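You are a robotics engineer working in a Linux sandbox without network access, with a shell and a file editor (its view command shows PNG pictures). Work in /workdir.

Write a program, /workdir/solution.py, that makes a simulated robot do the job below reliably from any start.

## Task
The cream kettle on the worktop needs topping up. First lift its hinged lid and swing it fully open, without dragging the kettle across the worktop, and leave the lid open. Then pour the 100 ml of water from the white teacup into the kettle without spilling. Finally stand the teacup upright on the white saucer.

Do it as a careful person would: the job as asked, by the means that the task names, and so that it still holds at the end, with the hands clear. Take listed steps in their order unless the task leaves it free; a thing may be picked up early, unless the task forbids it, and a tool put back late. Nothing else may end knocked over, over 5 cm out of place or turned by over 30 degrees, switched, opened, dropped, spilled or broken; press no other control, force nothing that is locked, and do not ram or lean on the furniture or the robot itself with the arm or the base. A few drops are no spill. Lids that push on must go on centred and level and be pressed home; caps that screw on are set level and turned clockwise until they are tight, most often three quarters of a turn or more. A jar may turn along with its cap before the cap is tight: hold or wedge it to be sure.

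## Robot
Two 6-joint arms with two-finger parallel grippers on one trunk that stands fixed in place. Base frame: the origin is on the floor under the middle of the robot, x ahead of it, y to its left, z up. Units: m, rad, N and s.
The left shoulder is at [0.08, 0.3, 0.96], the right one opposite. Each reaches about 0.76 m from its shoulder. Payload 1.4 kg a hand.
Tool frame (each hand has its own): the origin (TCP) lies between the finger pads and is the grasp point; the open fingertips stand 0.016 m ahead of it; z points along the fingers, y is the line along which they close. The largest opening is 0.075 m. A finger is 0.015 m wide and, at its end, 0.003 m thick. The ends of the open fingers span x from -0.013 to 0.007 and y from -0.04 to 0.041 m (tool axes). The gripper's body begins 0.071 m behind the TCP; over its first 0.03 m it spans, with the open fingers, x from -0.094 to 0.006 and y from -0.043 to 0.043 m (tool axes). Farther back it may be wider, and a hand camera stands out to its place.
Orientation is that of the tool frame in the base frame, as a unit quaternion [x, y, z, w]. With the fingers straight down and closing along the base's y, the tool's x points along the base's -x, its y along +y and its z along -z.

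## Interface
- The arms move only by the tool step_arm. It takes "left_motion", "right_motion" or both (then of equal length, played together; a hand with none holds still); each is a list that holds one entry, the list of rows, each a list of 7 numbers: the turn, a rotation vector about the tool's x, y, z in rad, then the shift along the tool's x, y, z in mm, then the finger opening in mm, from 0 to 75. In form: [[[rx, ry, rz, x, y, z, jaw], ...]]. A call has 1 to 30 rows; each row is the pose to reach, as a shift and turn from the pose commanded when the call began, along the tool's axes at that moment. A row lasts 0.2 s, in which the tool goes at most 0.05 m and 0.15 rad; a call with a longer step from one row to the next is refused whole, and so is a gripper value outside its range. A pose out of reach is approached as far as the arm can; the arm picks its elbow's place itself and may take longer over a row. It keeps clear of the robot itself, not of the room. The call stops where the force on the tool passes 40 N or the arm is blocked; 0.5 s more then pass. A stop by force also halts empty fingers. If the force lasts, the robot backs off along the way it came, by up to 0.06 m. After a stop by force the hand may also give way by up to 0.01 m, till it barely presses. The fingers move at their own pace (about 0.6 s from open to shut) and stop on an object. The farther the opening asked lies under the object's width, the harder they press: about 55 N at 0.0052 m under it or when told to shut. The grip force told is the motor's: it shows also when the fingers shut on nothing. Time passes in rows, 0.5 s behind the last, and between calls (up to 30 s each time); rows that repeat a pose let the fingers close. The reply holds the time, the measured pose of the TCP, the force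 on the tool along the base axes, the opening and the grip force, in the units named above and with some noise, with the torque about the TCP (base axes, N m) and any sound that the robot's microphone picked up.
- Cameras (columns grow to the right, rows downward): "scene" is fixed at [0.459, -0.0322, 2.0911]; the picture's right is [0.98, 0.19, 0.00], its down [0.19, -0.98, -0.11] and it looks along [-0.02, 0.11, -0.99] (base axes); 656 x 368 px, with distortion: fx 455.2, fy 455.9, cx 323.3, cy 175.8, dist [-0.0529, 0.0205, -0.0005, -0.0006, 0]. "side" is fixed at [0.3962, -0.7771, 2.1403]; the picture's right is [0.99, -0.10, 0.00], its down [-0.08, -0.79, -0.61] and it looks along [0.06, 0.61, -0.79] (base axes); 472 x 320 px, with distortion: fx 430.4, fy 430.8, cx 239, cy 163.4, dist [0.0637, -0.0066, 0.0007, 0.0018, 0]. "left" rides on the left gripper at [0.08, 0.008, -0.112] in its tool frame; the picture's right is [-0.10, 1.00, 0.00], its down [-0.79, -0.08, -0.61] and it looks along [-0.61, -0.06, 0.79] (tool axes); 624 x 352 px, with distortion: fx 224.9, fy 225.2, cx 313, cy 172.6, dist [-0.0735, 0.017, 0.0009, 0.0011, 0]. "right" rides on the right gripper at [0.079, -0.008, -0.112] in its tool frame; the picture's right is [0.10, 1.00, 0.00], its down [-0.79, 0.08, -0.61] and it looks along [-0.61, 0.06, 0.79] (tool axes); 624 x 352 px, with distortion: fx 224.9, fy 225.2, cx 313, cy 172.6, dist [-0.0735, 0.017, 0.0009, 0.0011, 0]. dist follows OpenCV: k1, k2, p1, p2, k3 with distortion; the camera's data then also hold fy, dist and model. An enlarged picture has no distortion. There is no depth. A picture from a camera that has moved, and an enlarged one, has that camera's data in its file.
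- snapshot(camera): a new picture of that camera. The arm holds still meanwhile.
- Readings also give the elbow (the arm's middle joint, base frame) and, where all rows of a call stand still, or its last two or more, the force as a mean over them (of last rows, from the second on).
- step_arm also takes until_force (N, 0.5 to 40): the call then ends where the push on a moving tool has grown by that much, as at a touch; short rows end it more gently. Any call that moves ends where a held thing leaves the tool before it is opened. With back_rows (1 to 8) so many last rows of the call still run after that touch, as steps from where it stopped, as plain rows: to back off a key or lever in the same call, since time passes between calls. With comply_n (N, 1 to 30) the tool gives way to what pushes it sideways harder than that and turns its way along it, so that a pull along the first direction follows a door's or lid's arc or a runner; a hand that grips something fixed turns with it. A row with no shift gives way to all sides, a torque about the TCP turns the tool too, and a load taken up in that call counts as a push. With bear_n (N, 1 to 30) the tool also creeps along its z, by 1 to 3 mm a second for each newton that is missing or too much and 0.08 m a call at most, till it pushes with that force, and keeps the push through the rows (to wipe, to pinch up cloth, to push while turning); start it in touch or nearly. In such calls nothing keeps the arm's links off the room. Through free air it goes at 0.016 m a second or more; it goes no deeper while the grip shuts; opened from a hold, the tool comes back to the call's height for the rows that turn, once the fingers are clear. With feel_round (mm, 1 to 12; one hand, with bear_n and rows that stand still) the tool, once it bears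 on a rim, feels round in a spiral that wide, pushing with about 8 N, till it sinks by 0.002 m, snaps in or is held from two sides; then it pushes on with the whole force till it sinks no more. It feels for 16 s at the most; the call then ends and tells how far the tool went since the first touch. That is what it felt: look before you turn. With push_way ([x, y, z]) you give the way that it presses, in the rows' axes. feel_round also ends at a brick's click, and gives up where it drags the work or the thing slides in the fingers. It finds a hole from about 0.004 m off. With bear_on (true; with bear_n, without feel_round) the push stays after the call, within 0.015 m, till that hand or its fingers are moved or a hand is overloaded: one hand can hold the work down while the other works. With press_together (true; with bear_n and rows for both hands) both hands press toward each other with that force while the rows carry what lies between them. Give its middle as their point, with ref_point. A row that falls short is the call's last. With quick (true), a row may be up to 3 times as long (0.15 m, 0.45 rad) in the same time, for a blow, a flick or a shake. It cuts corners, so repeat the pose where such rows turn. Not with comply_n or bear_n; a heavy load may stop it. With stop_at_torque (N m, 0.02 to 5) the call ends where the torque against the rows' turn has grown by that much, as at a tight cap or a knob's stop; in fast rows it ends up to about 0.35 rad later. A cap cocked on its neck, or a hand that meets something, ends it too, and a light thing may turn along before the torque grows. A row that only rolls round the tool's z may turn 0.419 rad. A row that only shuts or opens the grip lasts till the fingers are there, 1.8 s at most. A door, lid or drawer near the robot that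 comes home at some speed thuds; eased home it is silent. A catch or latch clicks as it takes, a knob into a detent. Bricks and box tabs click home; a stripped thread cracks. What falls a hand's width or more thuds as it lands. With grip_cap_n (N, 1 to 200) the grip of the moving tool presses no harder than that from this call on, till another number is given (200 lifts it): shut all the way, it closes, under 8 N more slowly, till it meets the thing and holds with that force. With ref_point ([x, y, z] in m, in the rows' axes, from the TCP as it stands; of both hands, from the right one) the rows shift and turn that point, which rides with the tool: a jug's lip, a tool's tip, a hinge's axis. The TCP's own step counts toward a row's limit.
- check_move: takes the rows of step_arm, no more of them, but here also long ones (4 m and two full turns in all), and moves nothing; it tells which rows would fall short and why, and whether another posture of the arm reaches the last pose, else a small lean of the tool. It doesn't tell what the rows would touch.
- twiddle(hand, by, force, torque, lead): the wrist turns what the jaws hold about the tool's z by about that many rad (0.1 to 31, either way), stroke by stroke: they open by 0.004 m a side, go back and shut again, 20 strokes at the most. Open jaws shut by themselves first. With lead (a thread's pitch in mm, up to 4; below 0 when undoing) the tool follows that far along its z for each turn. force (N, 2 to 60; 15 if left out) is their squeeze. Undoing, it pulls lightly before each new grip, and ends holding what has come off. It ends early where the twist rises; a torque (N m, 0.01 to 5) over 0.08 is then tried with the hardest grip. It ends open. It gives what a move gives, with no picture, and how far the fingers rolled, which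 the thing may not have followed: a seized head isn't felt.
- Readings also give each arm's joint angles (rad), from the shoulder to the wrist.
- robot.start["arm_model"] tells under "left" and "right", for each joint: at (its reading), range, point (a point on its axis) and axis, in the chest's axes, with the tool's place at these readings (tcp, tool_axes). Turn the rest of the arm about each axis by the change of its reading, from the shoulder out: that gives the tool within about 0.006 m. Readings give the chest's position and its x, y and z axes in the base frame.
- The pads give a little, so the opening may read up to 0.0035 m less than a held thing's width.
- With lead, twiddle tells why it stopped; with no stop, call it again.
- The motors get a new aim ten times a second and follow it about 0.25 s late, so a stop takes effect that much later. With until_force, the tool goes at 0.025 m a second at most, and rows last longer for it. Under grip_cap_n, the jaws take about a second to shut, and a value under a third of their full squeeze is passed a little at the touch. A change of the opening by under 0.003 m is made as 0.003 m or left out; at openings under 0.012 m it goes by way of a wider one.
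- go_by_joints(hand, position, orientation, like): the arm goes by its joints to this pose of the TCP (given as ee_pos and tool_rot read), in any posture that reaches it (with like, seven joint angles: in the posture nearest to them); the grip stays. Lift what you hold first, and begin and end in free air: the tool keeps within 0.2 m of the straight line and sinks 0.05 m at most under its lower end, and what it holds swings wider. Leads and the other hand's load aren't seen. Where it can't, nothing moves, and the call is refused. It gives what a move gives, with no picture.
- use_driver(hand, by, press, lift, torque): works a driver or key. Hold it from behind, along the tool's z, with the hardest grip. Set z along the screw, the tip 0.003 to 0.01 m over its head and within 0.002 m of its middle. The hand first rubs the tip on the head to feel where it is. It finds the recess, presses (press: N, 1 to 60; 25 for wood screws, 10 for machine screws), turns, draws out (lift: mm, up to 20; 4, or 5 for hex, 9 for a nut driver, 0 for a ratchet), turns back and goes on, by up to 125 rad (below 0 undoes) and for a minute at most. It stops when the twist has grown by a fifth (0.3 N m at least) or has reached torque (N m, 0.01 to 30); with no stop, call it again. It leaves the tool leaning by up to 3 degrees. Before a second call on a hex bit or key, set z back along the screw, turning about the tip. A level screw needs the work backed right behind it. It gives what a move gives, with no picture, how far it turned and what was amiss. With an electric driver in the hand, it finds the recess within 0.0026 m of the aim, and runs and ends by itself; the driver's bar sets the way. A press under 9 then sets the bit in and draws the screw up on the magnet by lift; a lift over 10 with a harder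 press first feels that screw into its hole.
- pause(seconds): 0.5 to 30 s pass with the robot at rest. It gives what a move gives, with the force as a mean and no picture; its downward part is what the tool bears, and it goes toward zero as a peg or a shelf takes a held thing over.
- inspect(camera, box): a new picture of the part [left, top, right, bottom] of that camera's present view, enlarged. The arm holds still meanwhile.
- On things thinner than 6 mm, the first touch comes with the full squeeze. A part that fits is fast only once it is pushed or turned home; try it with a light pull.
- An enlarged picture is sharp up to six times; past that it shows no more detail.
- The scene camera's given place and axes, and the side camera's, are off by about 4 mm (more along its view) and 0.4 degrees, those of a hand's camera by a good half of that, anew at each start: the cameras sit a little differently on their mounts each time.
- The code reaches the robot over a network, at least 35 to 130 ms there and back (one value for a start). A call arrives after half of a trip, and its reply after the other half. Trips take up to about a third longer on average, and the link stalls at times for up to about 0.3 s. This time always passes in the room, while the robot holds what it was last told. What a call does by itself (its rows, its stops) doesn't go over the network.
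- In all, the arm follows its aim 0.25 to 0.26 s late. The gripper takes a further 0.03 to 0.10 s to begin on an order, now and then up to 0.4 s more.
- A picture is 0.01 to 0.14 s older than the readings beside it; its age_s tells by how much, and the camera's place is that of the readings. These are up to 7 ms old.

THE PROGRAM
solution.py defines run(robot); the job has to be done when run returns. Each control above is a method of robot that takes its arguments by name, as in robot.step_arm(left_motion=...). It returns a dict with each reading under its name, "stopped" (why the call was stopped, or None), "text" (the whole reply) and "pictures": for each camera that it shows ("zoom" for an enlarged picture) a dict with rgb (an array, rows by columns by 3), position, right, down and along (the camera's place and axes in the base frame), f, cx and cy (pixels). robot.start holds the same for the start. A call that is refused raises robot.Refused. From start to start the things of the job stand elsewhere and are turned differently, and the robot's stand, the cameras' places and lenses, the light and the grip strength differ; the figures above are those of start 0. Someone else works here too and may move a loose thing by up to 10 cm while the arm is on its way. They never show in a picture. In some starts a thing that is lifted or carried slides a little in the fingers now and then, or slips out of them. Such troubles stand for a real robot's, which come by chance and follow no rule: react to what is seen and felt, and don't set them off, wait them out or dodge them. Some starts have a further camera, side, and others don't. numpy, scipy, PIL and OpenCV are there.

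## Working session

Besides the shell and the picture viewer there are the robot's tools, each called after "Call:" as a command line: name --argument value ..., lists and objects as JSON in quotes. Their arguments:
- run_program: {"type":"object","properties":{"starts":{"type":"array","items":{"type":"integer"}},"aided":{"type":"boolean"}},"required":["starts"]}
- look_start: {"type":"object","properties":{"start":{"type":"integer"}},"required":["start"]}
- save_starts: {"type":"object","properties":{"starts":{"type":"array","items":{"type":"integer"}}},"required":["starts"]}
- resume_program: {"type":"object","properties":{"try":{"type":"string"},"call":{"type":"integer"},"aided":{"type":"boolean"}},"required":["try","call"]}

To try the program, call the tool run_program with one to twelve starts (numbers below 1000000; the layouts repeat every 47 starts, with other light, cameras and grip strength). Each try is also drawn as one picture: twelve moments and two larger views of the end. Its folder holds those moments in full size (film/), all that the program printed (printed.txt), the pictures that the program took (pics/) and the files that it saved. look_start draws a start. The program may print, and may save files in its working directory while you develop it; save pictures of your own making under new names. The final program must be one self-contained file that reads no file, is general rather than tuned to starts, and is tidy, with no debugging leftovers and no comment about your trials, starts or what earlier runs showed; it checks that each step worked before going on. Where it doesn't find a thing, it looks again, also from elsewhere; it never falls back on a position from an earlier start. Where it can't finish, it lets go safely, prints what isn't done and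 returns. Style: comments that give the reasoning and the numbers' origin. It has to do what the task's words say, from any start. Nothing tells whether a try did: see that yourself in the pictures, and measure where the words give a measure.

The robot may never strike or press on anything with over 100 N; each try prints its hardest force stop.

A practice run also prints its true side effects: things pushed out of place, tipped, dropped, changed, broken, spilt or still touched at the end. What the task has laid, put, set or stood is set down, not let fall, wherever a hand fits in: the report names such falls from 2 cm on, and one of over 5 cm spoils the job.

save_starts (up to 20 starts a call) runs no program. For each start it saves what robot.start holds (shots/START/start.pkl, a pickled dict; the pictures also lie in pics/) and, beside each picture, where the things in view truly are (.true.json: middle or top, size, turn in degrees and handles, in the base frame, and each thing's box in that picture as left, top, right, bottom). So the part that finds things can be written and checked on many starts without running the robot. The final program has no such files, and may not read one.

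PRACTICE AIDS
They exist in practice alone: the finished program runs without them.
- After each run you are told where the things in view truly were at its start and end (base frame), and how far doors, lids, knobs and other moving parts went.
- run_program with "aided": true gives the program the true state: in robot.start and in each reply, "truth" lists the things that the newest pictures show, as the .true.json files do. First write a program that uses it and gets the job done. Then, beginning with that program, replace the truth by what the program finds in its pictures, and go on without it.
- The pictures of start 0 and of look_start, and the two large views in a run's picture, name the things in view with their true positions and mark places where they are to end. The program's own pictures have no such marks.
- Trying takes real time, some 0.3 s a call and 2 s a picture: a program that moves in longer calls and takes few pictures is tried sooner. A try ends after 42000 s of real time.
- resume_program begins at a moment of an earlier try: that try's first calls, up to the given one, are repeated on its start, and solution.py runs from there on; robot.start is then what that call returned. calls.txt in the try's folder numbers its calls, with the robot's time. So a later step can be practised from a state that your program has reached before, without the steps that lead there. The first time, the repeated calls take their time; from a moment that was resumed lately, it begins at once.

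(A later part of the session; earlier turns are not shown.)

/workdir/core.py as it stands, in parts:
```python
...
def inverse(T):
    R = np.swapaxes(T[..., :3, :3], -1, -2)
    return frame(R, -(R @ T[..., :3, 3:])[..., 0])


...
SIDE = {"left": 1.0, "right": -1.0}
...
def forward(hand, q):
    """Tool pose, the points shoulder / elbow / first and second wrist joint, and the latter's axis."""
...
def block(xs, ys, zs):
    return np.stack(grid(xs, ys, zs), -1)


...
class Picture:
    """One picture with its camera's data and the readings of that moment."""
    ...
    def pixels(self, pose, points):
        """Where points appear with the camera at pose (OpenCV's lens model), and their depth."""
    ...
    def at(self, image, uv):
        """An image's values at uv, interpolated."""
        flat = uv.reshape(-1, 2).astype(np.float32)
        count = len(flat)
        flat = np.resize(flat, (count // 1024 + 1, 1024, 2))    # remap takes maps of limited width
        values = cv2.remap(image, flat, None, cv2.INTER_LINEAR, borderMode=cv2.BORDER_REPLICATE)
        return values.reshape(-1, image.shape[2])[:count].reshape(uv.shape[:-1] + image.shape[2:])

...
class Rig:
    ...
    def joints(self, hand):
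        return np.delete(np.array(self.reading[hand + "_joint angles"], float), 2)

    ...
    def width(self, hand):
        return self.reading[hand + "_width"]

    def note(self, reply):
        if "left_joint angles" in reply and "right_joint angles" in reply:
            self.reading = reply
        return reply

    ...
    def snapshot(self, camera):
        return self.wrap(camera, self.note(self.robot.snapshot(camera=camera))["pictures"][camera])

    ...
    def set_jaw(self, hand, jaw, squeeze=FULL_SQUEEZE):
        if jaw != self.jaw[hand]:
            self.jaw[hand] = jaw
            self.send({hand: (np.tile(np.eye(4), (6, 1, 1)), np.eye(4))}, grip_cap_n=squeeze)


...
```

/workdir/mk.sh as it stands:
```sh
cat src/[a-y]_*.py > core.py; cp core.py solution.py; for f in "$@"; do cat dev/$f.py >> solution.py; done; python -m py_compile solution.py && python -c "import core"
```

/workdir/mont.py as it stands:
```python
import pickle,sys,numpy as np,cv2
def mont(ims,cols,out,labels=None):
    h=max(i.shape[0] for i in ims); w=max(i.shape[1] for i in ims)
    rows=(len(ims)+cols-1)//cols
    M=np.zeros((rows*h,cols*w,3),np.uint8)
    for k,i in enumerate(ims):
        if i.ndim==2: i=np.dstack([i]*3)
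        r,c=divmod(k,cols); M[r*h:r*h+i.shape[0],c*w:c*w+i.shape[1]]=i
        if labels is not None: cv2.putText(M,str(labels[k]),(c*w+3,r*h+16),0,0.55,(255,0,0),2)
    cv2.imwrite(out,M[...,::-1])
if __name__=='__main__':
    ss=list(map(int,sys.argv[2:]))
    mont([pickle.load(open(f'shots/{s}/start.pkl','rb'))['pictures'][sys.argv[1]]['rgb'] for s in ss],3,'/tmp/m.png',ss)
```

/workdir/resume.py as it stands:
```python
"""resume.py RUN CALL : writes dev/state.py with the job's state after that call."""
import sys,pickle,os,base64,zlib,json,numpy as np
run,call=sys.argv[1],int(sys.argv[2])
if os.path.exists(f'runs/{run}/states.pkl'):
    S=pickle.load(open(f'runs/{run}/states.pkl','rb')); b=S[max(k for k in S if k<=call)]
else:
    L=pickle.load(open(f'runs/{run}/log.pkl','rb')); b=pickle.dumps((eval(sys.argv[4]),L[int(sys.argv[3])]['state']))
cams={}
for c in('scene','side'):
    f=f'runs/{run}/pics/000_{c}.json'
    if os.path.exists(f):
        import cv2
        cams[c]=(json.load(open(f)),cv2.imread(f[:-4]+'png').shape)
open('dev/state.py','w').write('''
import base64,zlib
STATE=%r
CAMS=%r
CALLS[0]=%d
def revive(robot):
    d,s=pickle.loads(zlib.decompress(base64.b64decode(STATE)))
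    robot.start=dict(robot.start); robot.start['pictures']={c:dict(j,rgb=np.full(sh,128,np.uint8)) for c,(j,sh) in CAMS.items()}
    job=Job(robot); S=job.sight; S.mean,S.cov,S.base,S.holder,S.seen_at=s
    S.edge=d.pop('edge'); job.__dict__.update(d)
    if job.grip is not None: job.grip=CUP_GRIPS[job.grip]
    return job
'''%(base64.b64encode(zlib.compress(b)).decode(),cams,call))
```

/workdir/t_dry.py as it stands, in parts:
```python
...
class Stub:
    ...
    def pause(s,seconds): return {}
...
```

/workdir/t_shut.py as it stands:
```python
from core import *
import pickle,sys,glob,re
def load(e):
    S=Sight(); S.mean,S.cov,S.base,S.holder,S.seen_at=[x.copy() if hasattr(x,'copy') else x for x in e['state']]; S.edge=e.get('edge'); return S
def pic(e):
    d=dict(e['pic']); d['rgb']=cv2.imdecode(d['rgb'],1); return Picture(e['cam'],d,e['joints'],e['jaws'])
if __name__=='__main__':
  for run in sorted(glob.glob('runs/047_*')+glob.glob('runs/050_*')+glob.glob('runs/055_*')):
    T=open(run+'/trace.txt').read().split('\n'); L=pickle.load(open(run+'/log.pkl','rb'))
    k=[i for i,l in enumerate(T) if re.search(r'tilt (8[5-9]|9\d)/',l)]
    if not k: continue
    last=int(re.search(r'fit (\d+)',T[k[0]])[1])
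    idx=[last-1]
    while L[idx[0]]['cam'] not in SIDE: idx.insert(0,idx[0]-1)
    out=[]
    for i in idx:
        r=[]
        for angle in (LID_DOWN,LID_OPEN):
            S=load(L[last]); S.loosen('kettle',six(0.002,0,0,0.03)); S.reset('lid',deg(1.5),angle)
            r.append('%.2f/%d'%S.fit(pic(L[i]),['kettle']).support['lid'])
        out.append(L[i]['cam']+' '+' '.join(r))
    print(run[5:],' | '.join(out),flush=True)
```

View /tmp/m.png

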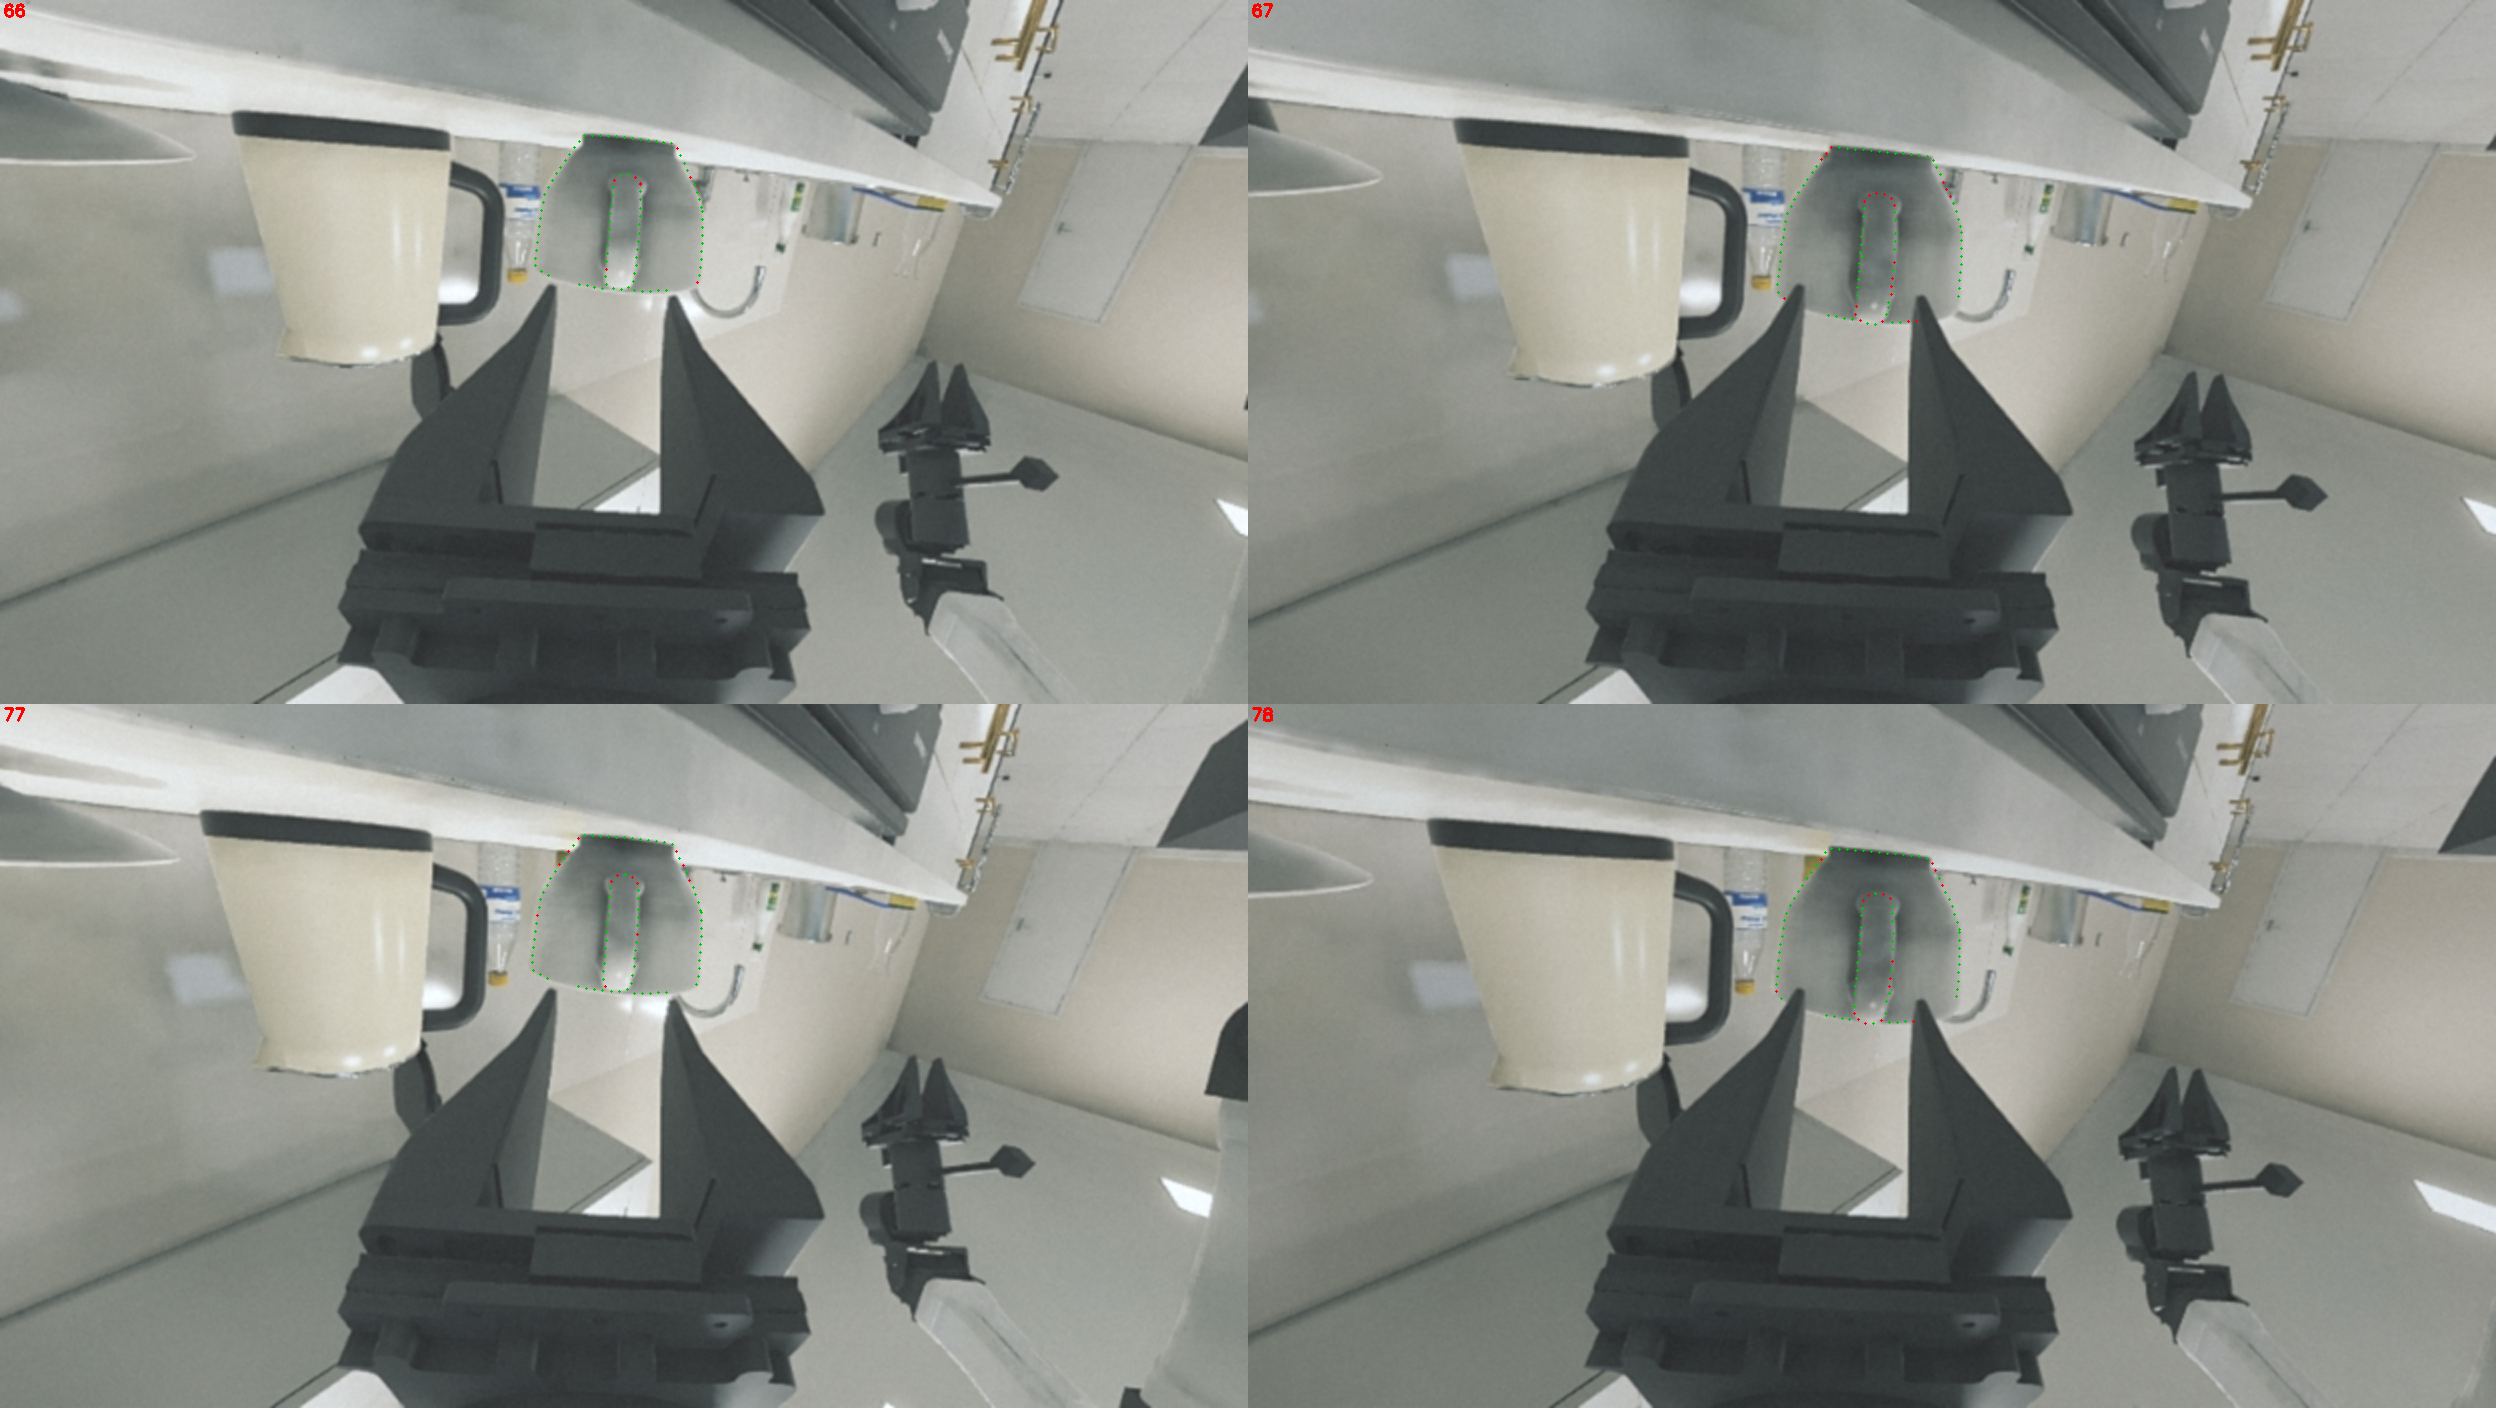

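```bash
cd /workdir && python resume.py 068_start114 175 && cat dev/exlib.py | head -30 && cat > dev/ex.py <<'E'

def experiment(robot):
    job=revive(robot); h='right'
    print(job.jaw, job.width(h))
    job.jaw[h]=0.036
    job.snapshot(h)
    job.set_jaw(h,0.0); print('w',job.width(h), job.reading[h+'_finger_force'])
    job.snapshot(h)
    job.note(robot.pause(seconds=1.0)); print('w',job.width(h), job.reading[h+'_finger_force'])
    job.snapshot(h)
E
sh mk.sh trace spy state exlib ex
```

```text
def truth(job):
    r=job.note(job.robot.snapshot(camera='scene')); T={t['name']:t for t in r['truth']}
    l,k=T.get('kettle lid',{}),T.get('kettle',{})
    return 'lid %s piv %s tilt %s yaw %s'%(l.get('now'),l.get('pivot'),k.get('tilt'),k.get('yaw'))
def status(job,tag,T0):
    K=job.sight.pose('kettle')[:3,:3]
    print(tag,*['%s d%s F%s'%(h[0],np.round(1000*K.T@(job.tool(h)-T0[h])[:3,3]).astype(int),np.round(K.T@job.reading[h+'_contact_force']).astype(int)) for h in SIDE],'w%.0f'%(1000*max(job.width(h) for h in SIDE)),truth(job))
def wrench_lead(job,hand,f,t=np.zeros(3),q=None,at=None):
    q = job.joints(hand) if q is None else q
    tool, nudged = forward(hand, q)[0], forward(hand, q + 1e-6 * np.eye(6))[0]
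    slopes = np.c_[nudged[:, :3, 3] - tool[:3, 3], to_vector(nudged[:, :3, :3] @ tool[:3, :3].T)] / 1e-6
    if at is not None: t=t+np.cross(tool[:3,:3]@at,f)
    return slopes @ np.r_[f, t] / JOINT_STIFFNESS
def pulses(job,hand,way,pre,forces,extra=4.0,at=FINGERTIP,twist=0.55,quick=False,htorque=0.0):
    o=other(hand); K=job.sight.pose('kettle')[:3,:3]; T0={h:job.tool(h) for h in SIDE}
    q0={h:job.joints(h) for h in SIDE}
    up=wrench_lead(job,hand,Z,at=KNOB_IN_HAND); tw=wrench_lead(job,hand,0*Z,twist*K[:,1]); dn=wrench_lead(job,o,K@way,htorque*K[:,1],at=at)
    print('leads',up,tw,dn,q0)
    now={hand:0*up,o:pre*dn}; tw0=tw
    for F in forces:
        D=max(F+extra,8)
        tw=tw0*(1+to_vector(job.tool(hand)[:3,:3]@T0[hand][:3,:3].T)@K[:,1]*10/twist*np.array([0,0,0,0,0,1]))
        keys=[(now[hand],now[o]),(3*up+tw,D*dn),(F*up+tw,D*dn),None,None,None,(3*up+tw,D*dn),(3*up+tw,6*dn)]
        rows={hand:[],o:[]}; last=keys[0]
        for i,k in enumerate(keys[1:]):
            k=k or last
            n=1
            for h,a,b in zip((hand,o),last,k):
                d,an=gap(forward(h,q0[h]+a)[0],forward(h,q0[h]+b)[0]); m=3 if quick and i==5 else 1; n=max(n,int(max(d/0.045,an/0.135)/m)+1)
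```

Call:
resume_program --try "068_start114" --call 175 --aided true

```text
start 114: the program ran to its end; ended at 307 s after 5 calls; force stops 0; side effects: teacup is still touched; picture: runs/069_start114/film.png
truly, at the start (base frame, m): kettle lid middle [0.672, 0.058, 1.109], turned to -0.0 degrees (shut 0.0, open 82.0); teacup middle [0.554, 0.261, 0.941], turned 1.0 degrees; kettle middle [0.669, 0.086, 1.008], turned 98.0 degrees; saucer middle [0.447, -0.135, 0.92], turned -123.0 degrees; dishwasher program dial middle [0.341, 0.31, 0.777], turned to 0.0 degrees (shut 0.0, open 240.0); dishwasher power button middle [0.35, 0.37, 0.771], slid to -0.0 (shut 0.0, open 0.002); dishwasher start button middle [0.35, 0.03, 0.771], slid to -0.0 (shut 0.0, open 0.002); coffee machine pod lever middle [0.635, -0.5, 1.145], turned to -0.0 degrees (shut 0.0, open 95.0); milk jug middle [0.548, -0.754, 0.96], turned -120.0 degrees
truly, at the end (base frame, m): kettle lid middle [0.662, 0.111, 1.166], turned to 82.0 degrees (shut 0.0, open 82.0); teacup middle [0.382, 0.083, 0.941], turned -131.0 degrees; kettle middle [0.666, 0.09, 1.008], turned 99.0 degrees; saucer middle [0.447, -0.135, 0.92], turned -123.0 degrees; dishwasher start button middle [0.35, 0.03, 0.771], slid to -0.0 (shut 0.0, open 0.002); dishwasher program dial middle [0.341, 0.31, 0.777], turned to 0.0 degrees (shut 0.0, open 240.0); dishwasher power button middle [0.35, 0.37, 0.771], slid to -0.0 (shut 0.0, open 0.002); kettle base middle [0.678, -0.186, 0.921], turned -90.0 degrees; kettle switch middle [0.758, 0.128, 0.932], turned to 0.0 degrees (shut 0.0, open 14.0); top right waiters' station drawer middle [0.576, -0.272, 0.788], slid to 0.0 (shut 0.0, open 0.475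)
truly, parts that move: kettle lid turns from 0 (shut) to 82 (open) degrees: -0 at the start, -0 to 82 on the way, 82 at the end; dishwasher program dial turns from 0 (shut) to 240 (open) degrees: 0 at the start, 0 to 0 on the way, 0 at the end; dishwasher power button slides from 0 (shut) to 2 (open) mm: -0 at the start, -0 to -0 on the way, -0 at the end; dishwasher start button slides from 0 (shut) to 2 (open) mm: -0 at the start, -0 to -0 on the way, -0 at the end; coffee machine pod lever turns from 0 (shut) to 95 (open) degrees: -0 at the start, -0 to -0 on the way, -0 at the end; kettle switch turns from 0 (shut) to 14 (open) degrees: -0 at the start, -0 to -0 on the way, 0 at the end; top right waiters' station drawer slides from 0 (shut) to 475 (open) mm: 0 at the start, 0 to 0 on the way, 0 at the end; coffee machine brew button slides from 0 (shut) to 2 (open) mm: -0 at the start, -0 to -0 on the way, -0 at the end
{'left': 0.03, 'right': 0.0} 0.0359
w 0.013 49.6
w 0.013 49.7
```

```bash
cd /workdir && python show.py 069_start114 0 2 -s2 -t=cup -w2 -nofit; for r in runs/068_*; do grep -h -E "^ *[0-9]+ +(= \(\(np)" $r/trace.txt | sed -E 's/np\.(float64|int64)//g; s/array//' | cut -c1-130; done
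```

```text
139    = (((5.688996566968899), 'left', 6, (7), np.False_), 0.006, ([-0.001, -0.   , -0.001,  0.01 ,  0.009,  0.009]))
188    = (((3.325700287356261), 'right', 2, (0), np.True_), 0.011, ([ 0.001, -0.001,  0.001, -0.012,  0.021,  0.026]))
137    = (((5.5037864716449745), 'left', 9, (9), np.False_), 0.0065, ([0.001, 0.001, 0.001, 0.058, 0.014, 0.007]))
227    = (((3.48329439708537), 'right', 2, (0), np.True_), 0.0112, ([ 0.009,  0.002, -0.011,  0.002, -0.179,  0.019]))
152    = (((6.045340424449669), 'left', 9, (13), np.False_), 0.0055, ([-0.   ,  0.001, -0.   ,  0.004,  0.007, -0.012]))
196    = (((3.765955703037735), 'left', 2, (0), np.True_), 0.0109, ([ 0.003, -0.001,  0.001,  0.004,  0.023, -0.004]))
144    = (((6.5953145902504575), 'left', 9, (13), np.False_), 0.0059, ([-0.002,  0.   , -0.   , -0.012,  0.035,  0.   ]))
188    = (((4.105257931696941), 'right', 2, (0), np.True_), 0.0109, ([ 0.   , -0.   ,  0.   ,  0.005,  0.025, -0.008]))
148    = (((5.179416179386718), 'left', 9, (10), np.False_), 0.0059, ([-0.002,  0.002,  0.002,  0.005,  0.003,  0.012]))
190    = (((2.8794161793867175), 'right', 2, (0), np.True_), 0.0111, ([-0.01 , -0.   ,  0.004,  0.016,  0.14 ,  0.005]))
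232    = (((6.181928889041004), 'left', 9, (13), np.False_), 0.0049, ([-0.003,  0.007, -0.   ,  0.048,  0.042,  0.01 ]))
281    = (((3.837153956644954), 'left', 3, (0), np.True_), 0.0109, ([ 0.   , -0.   , -0.   , -0.   ,  0.022, -0.01 ]))
153    = (((5.289024545070471), 'left', 9, (12), np.False_), 0.006, ([ 0.   ,  0.   ,  0.   ,  0.006,  0.051, -0.012]))
194    = (((3.182793075717272), 'left', 2, (0), np.True_), 0.011, ([-0.   ,  0.   , -0.   ,  0.003,  0.027,  0.013]))
178    = (((5.097139053295901), 'left', 9, (9), np.False_), 0.0057, ([0.001, 0.002, 0.001, 0.017, 0.019, 0.009]))
225    = (((2.7971390532959015), 'right', 1, (0), np.True_), 0.0109, ([-0.004, -0.   ,  0.002, -0.008,  0.062, -0.011]))
140    = (((5.222192516018568), 'left', 1, (0), np.False_), 0.011, ([-0.002, -0.   ,  0.001, -0.011,  0.018, -0.007]))
183    = (((3.064159390779329), 'right', 1, (0), np.True_), 0.011, ([-0.001,  0.001, -0.001,  0.009,  0.008,  0.011]))
148    = (((5.841055904899307), 'left', 6, (20), np.False_), 0.0063, ([ 0.002, -0.001,  0.   , -0.044, -0.057,  0.01 ]))
194    = (((3.4993233539154343), 'right', 2, (0), np.True_), 0.011, ([-0.001, -0.   ,  0.   , -0.003,  0.018, -0.   ]))
153    = (((5.219063196532935), 'left', 9, (13), np.False_), 0.0058, ([-0.001, -0.001,  0.001, -0.003,  0.037, -0.002]))
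198    = (((2.919063196532935), 'left', 2, (0), np.True_), 0.011, ([0.   , 0.   , 0.001, 0.006, 0.036, 0.006]))
```

View /tmp/m.png

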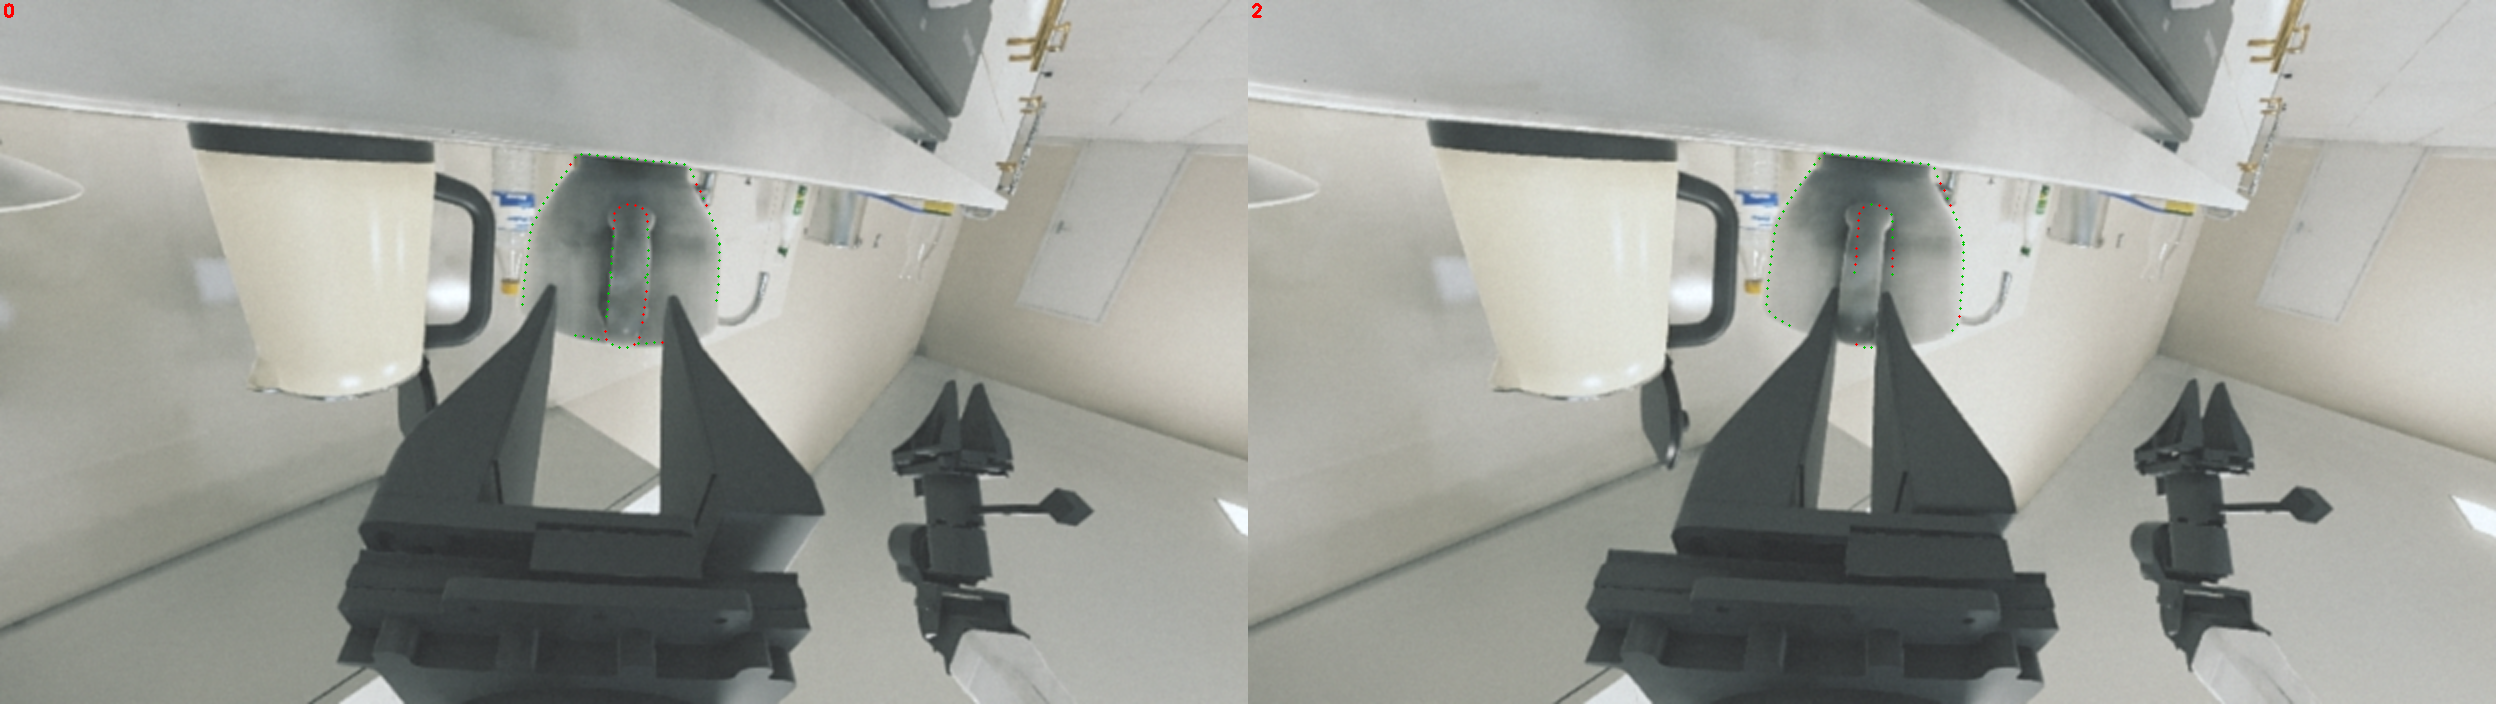

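```bash
cd /workdir && for r in runs/060_* runs/066_*; do grep -h -E "^ *[0-9]+ +(= \(\(np)" $r/trace.txt | grep -E "', [0-3]," | sed -E 's/np\.(float64|int64)//g; s/array//' | cut -c35-130; done; python - <<'E'
import pickle,cv2,numpy as np
ims=[]
for s in (0,1,2,3,4,5):
    d=pickle.load(open(f'shots/{s}/start.pkl','rb'))
    for h in ('left','right'):
        im=np.asarray(d['pictures'][h]['rgb'],np.uint8)
        ims.append(cv2.resize(im[110:290,190:440],None,fx=2,fy=2,interpolation=cv2.INTER_CUBIC))
m=np.vstack([np.hstack(ims[i:i+4]) for i in range(0,12,4)])
cv2.imwrite('/tmp/m.png',m[...,::-1])
E
```

```text
ft', 1, (0), np.True_), 0.0111, ([ 0.002, -0.   ,  0.001,  0.013, -0.004, -0.019]))
 np.False_), 0.0108, ([ 0.   , -0.   ,  0.   , -0.   ,  0.049, -0.002]))
left', 2, (0), np.True_), 0.0111, ([-0.   , -0.001,  0.   , -0.008,  0.017, -0.017]))
ight', 1, (0), np.True_), 0.0112, ([ 0.   ,  0.001, -0.   , -0.012,  0.007,  0.022]))
eft', 3, (0), np.True_), 0.0108, ([ 0.001, -0.   , -0.   ,  0.005,  0.013,  0.005]))
 np.False_), 0.011, ([-0.001, -0.001,  0.002, -0.007,  0.065,  0.002]))
eft', 2, (0), np.True_), 0.0109, ([ 0.002, -0.   ,  0.   ,  0.015,  0.029,  0.026]))
right', 1, (0), np.True_), 0.0109, ([-0.   , -0.001,  0.001,  0.005,  0.014, -0.015]))
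right', 1, (0), np.True_), 0.0111, ([-0.001, -0.001,  0.001, -0.013,  0.014,  0.003]))
eft', 2, (0), np.True_), 0.011, ([-0.003, -0.001,  0.004, -0.023,  0.112, -0.073]))
left', 2, (0), np.True_), 0.0112, ([-0.001,  0.   ,  0.001,  0.002,  0.032,  0.025]))
 np.False_), 0.0109, ([-0.001, -0.001,  0.   ,  0.002,  0.008,  0.008]))
ight', 2, (0), np.True_), 0.0112, ([ 0.007,  0.003, -0.009, -0.013, -0.041,  0.004]))
ight', 2, (0), np.True_), 0.011, ([-0.   , -0.001,  0.001, -0.006,  0.005,  0.006]))
eft', 2, (0), np.True_), 0.0109, ([-0.   ,  0.003,  0.002,  0.002,  0.046,  0.009]))
left', 1, (0), np.True_), 0.0111, ([ 0.001, -0.   ,  0.   ,  0.   ,  0.037,  0.001]))
 np.False_), 0.0111, ([ 0.001, -0.   ,  0.001, -0.016,  0.022,  0.006]))
left', 1, (0), np.True_), 0.011, ([-0.001, -0.   ,  0.001, -0.01 ,  0.02 , -0.01 ]))
left', 1, (0), np.True_), 0.0109, ([ 0.003, -0.001,  0.001,  0.022, -0.   , -0.001]))
right', 2, (0), np.True_), 0.011, ([ 0.013,  0.001, -0.014,  0.019, -0.219, -0.007]))
```

View /tmp/m.png

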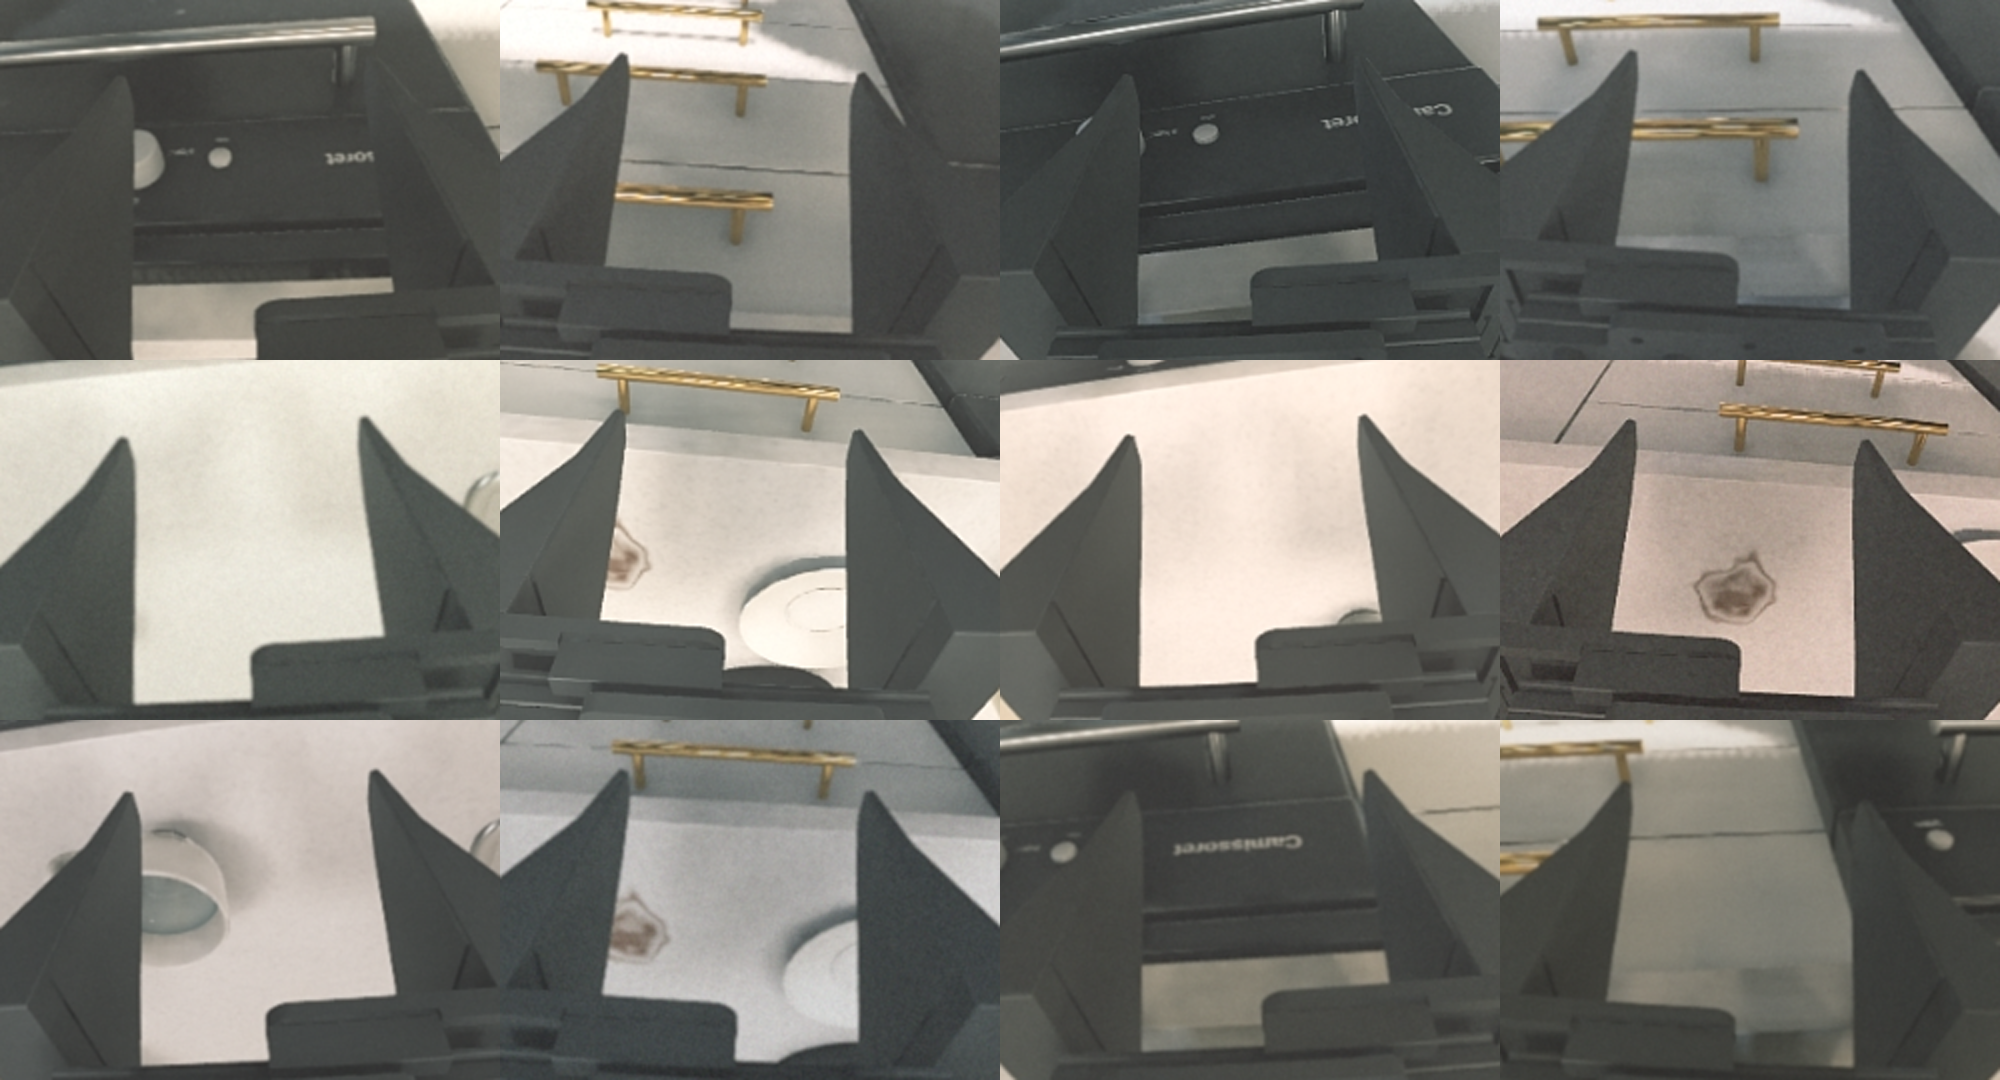

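```bash
cd /workdir && cat > t_tips.py <<'E'
from core import *
import pickle,glob
np.set_printoptions(precision=2,suppress=True,linewidth=150)
out={h:[] for h in SIDE}
for s in range(60):
    d=pickle.load(open(f'shots/{s}/start.pkl','rb'))
    J={h:np.delete(np.array(d[h+'_joint angles']),2) for h in SIDE}
    for h in SIDE:
        P=Picture(h,d['pictures'][h],J,{k:0.075 for k in SIDE})
        cam=inverse(forward(h,J[h])[0])@P.pose
        # resample onto the plane x=0.006 of the tool frame
        ys,zs=np.arange(-0.06,0.06,0.0001),np.arange(-0.02,0.03,0.0001)
        uv=P.pixels(cam,block((0.006,),ys,zs))[0].reshape(len(ys),len(zs),2)
        L=P.at(P.lab,uv)[...,0]
        r=[]
        for sgn in (-1,1):
            m=(np.abs(ys-sgn*0.039)<0.008)
            sub=L[m][:,zs>0.005]; bg=np.median(sub[:,-30:]); fg=np.percentile(sub[:,:30],15)
            if bg<fg+25 or sub[:,-40:].std()>5: r=None;break
            dark=sub<(bg+fg)/2
            k=np.flatnonzero(dark.any(0)).max(); z=zs[zs>0.005][k]
            y=ys[m][dark[:,k-20]].mean()
            r+=[y,z]
        if r: out[h].append([(r[0]+r[2])/2,(r[1]+r[3])/2,r[2]-r[0],r[3]-r[1]])
for h in SIDE:
    a=1000*np.array(out[h]); print(h,len(a),'mean',a.mean(0),'std',a.std(0),'min',a.min(0),'max',a.max(0))
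E
python t_tips.py
```

```text
left 17 mean [-0.22 15.38 78.72 -0.17] std [1.6  3.56 2.91 0.36] min [-3.7   9.45 74.   -0.8 ] max [ 3.33 21.3  83.65  0.6 ]
right 15 mean [  nan 16.19   nan  0.48] std [ nan 2.16  nan 3.74] min [  nan 12.55   nan -7.7 ] max [  nan 19.45   nan 11.4 ]/workdir/t_tips.py:22: RuntimeWarning: Mean of empty slice.
  y=ys[m][dark[:,k-20]].mean()
numpy/_core/_methods.py:144: RuntimeWarning: invalid value encountered in scalar divide
  ret = ret.dtype.type(ret / rcount)
```

```bash
cd /workdir && cat > t_sil.py <<'E'
from core import *
import pickle
acc={}
xs,zs=np.arange(-0.1,0.02,0.0002),np.arange(-0.07,0.03,0.0002); ys=np.arange(-0.01,0.035,0.0002)
for s in range(60):
    d=pickle.load(open(f'shots/{s}/start.pkl','rb'))
    J={h:np.delete(np.array(d[h+'_joint angles']),2) for h in SIDE}
    for h in SIDE:
        P=Picture(h,d['pictures'][h],J,{k:0.075 for k in SIDE})
        cam=inverse(forward(h,J[h])[0])@P.pose
        if P.lab[100:260,250:380,0].mean()<50 or P.lab[100:130,220:400,0].mean()<60: continue
        L=P.lab[...,:1]; hi=np.percentile(L[100:260,250:380],60); lo=np.percentile(L[200:260,190:240],50)
        D=np.clip((L-lo)/(hi-lo)*2-.5,0,1).astype(np.float32); D=np.repeat(D,3,2)
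        for sg in (1,-1):
            a=P.at(D,P.pixels(cam,block(xs,(sg*0.0375,),zs))[0].reshape(len(xs),len(zs),2))[...,0]
            b=P.at(D,P.pixels(cam,block((0.006,),sg*(0.0375+ys),zs))[0].reshape(len(ys),len(zs),2))[...,0]
            acc.setdefault(sg*SIDE[h],[]).append((a,b))
ims=[]
for k,v in acc.items():
    A=np.median([a for a,b in v],0); B=np.median([b for a,b in v],0); print(k,len(v))
    for z in (0.016,0.014,0.012,0.01,0.005,0.002,0,-0.003,-0.006,-0.01,-0.02,-0.03,-0.04,-0.045,-0.05):
        j=np.abs(zs-z).argmin(); ia=np.flatnonzero(A[:,j]<.5); ib=np.flatnonzero(B[:,j]<.5)
        print('  z %.0f back x %s thick %s'%(z*1000,'%.1f'%(1000*xs[ia[0]]) if len(ia) else None,'%.1f'%(1000*ys[ib[-1]]) if len(ib) else None))
    ims.append(np.vstack([A,B]))
cv2.imwrite('/tmp/m.png',(255*np.hstack(ims)).astype(np.uint8))
E
python t_sil.py
```

```text
-1.0 68
  z 16 back x -3.6 thick 35.0
  z 14 back x -7.2 thick 35.0
  z 12 back x -9.4 thick 35.0
  z 10 back x -11.4 thick 35.0
  z 5 back x -15.4 thick 35.0
  z 2 back x -17.8 thick 35.0
  z 0 back x -19.4 thick 35.0
  z -3 back x -21.6 thick 32.4
  z -6 back x -23.6 thick 8.6
  z -10 back x -26.6 thick 9.4
  z -20 back x -100.0 thick 12.6
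  z -30 back x -100.0 thick 18.0
  z -40 back x -100.0 thick 35.0
  z -45 back x -100.0 thick 34.2
  z -50 back x -100.0 thick 26.4
1.0 68
  z 16 back x None thick None
  z 14 back x None thick None
  z 12 back x -3.2 thick 3.4
  z 10 back x -4.6 thick 4.0
  z 5 back x -12.0 thick 4.8
  z 2 back x -100.0 thick 5.4
  z 0 back x -100.0 thick 5.8
  z -3 back x -100.0 thick 6.2
  z -6 back x -100.0 thick 6.6
  z -10 back x -100.0 thick 7.6
  z -20 back x -100.0 thick 11.4
  z -30 back x -100.0 thick 15.4
  z -40 back x -100.0 thick 19.6
  z -45 back x -100.0 thick 22.0
  z -50 back x -100.0 thick 23.8
```

View /tmp/m.png

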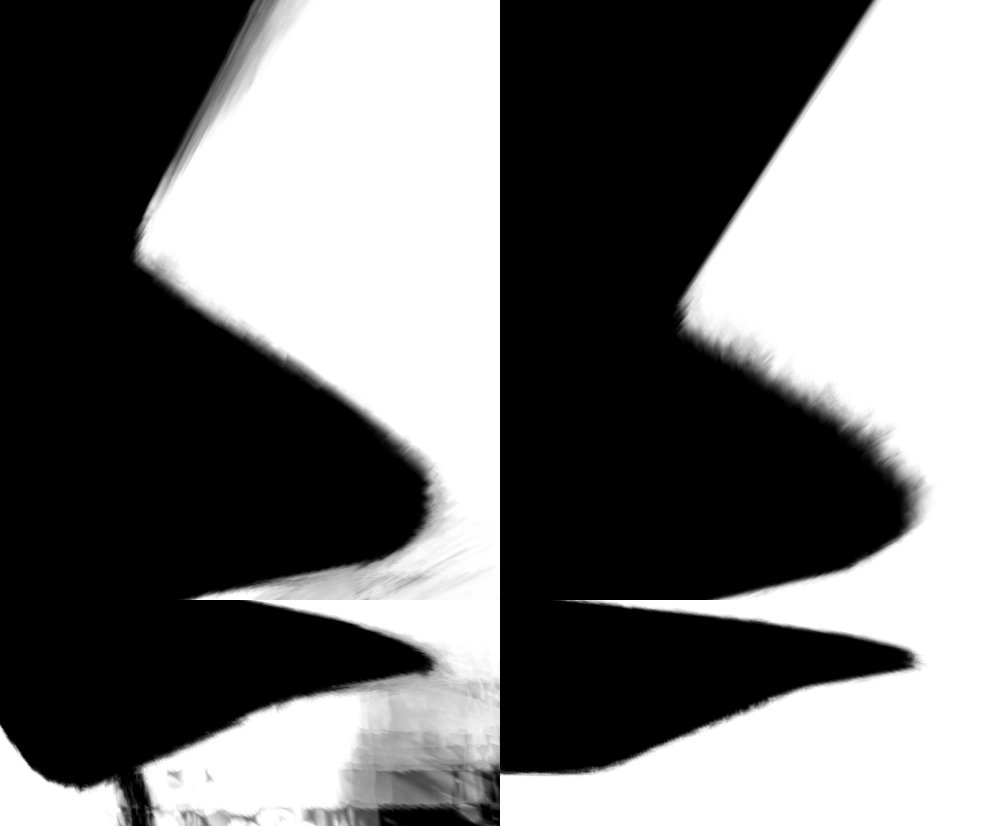

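```bash
cd /workdir && cat > t_sil.py <<'E'
from t_shut import *
from scipy.optimize import least_squares
np.set_printoptions(precision=2,suppress=True,linewidth=150)
import os
if not os.path.exists('/tmp/fing.pkl'):
    E=[];seen=set()
    for run in sorted(glob.glob('runs/0[456]*_start*'))[::-1]:
        s=run.split('start')[1]
        if s in seen or not os.path.exists(run+'/log.pkl'): continue
        try: L=pickle.load(open(run+'/log.pkl','rb'))
        except Exception: continue
        e=[dict(x,run=run) for x in L[:16] if x['cam'] in SIDE and x['jaws'][x['cam']]>0.074][:4]
        if len(e)==4: seen.add(s); E+=e
    pickle.dump(E,open('/tmp/fing.pkl','wb'))
E=pickle.load(open('/tmp/fing.pkl','rb')); print(len(E))
if __name__=='__main__':
  acc={}
  xs,zs=np.arange(-0.1,0.02,0.0002),np.arange(-0.07,0.03,0.0002); ys=np.arange(-0.01,0.035,0.0002)
  for e in E:
    P=pic(e); h=P.camera; cam=inverse(forward(h,P.joints[h])[0])@P.pose
    L=P.lab[...,:1]; hi=np.percentile(L[100:260,200:420],75); lo=np.percentile(L[200:260,190:240],50)
    D=np.clip((L-lo)/(hi-lo),0,1).astype(np.float32); D=np.repeat(D,3,2)
    for sg in (1,-1):
        a=P.at(D,P.pixels(cam,block(xs,(sg*0.0375,),zs))[0].reshape(len(xs),len(zs),2))[...,0]
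        b=P.at(D,P.pixels(cam,block((0.006,),sg*(0.0375+ys),zs))[0].reshape(len(ys),len(zs),2))[...,0]
        acc.setdefault(sg*SIDE[h],[]).append((a,b))
  ims=[]
  for k,v in acc.items():
    A=np.median([a for a,b in v],0); B=np.median([b for a,b in v],0); print(k,len(v))
    for z in (0.016,0.015,0.014,0.012,0.01,0.005,0.002,0,-0.003,-0.006,-0.01,-0.02,-0.03,-0.04,-0.045,-0.05,-0.055):
        j=np.abs(zs-z).argmin(); ia=np.flatnonzero((A[1:,j]<.45)&(A[:-1,j]>=.45)); ib=np.flatnonzero(B[:,j]<.45)
        print('  z %.0f back x %s thick %s'%(z*1000,'%.1f'%(1000*xs[ia[0]]) if len(ia) else None,'%.1f..%.1f'%(1000*ys[ib[0]],1000*ys[ib[-1]]) if len(ib) else None))
E
python t_sil.py
```

```text
168
1.0 168
  z 16 back x None thick None
  z 15 back x None thick None
  z 14 back x -4.8 thick None
  z 12 back x -6.8 thick 1.0..2.4
  z 10 back x -9.4 thick -0.6..3.0
  z 5 back x -14.0 thick -2.2..4.0
  z 2 back x -17.0 thick -2.8..4.6
  z 0 back x -18.4 thick -3.2..4.8
  z -3 back x -20.4 thick -3.8..5.4
  z -6 back x -22.2 thick -4.2..6.0
  z -10 back x -24.4 thick -4.8..7.0
  z -20 back x -30.2 thick -6.2..10.4
  z -30 back x -36.0 thick -7.4..14.6
  z -40 back x None thick -8.6..18.8
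  z -45 back x None thick -9.0..20.8
  z -50 back x None thick -9.6..22.6
  z -55 back x None thick -10.0..23.2
-1.0 168
  z 16 back x None thick None
  z 15 back x -3.8 thick None
  z 14 back x -5.6 thick None
  z 12 back x -8.0 thick -0.2..2.8
  z 10 back x -9.6 thick -1.6..3.6
  z 5 back x -14.2 thick -3.6..4.4
  z 2 back x -16.8 thick -4.6..5.0
  z 0 back x -18.4 thick -5.2..5.4
  z -3 back x -21.0 thick -6.0..6.0
  z -6 back x -22.6 thick -6.8..6.6
  z -10 back x -32.4 thick -7.6..7.8
  z -20 back x -32.8 thick -9.6..11.2
  z -30 back x -39.4 thick -10.0..15.6
  z -40 back x -46.0 thick -10.0..19.2
  z -45 back x None thick -10.0..21.2
  z -50 back x None thick -10.0..23.4
  z -55 back x None thick -10.0..24.6
```

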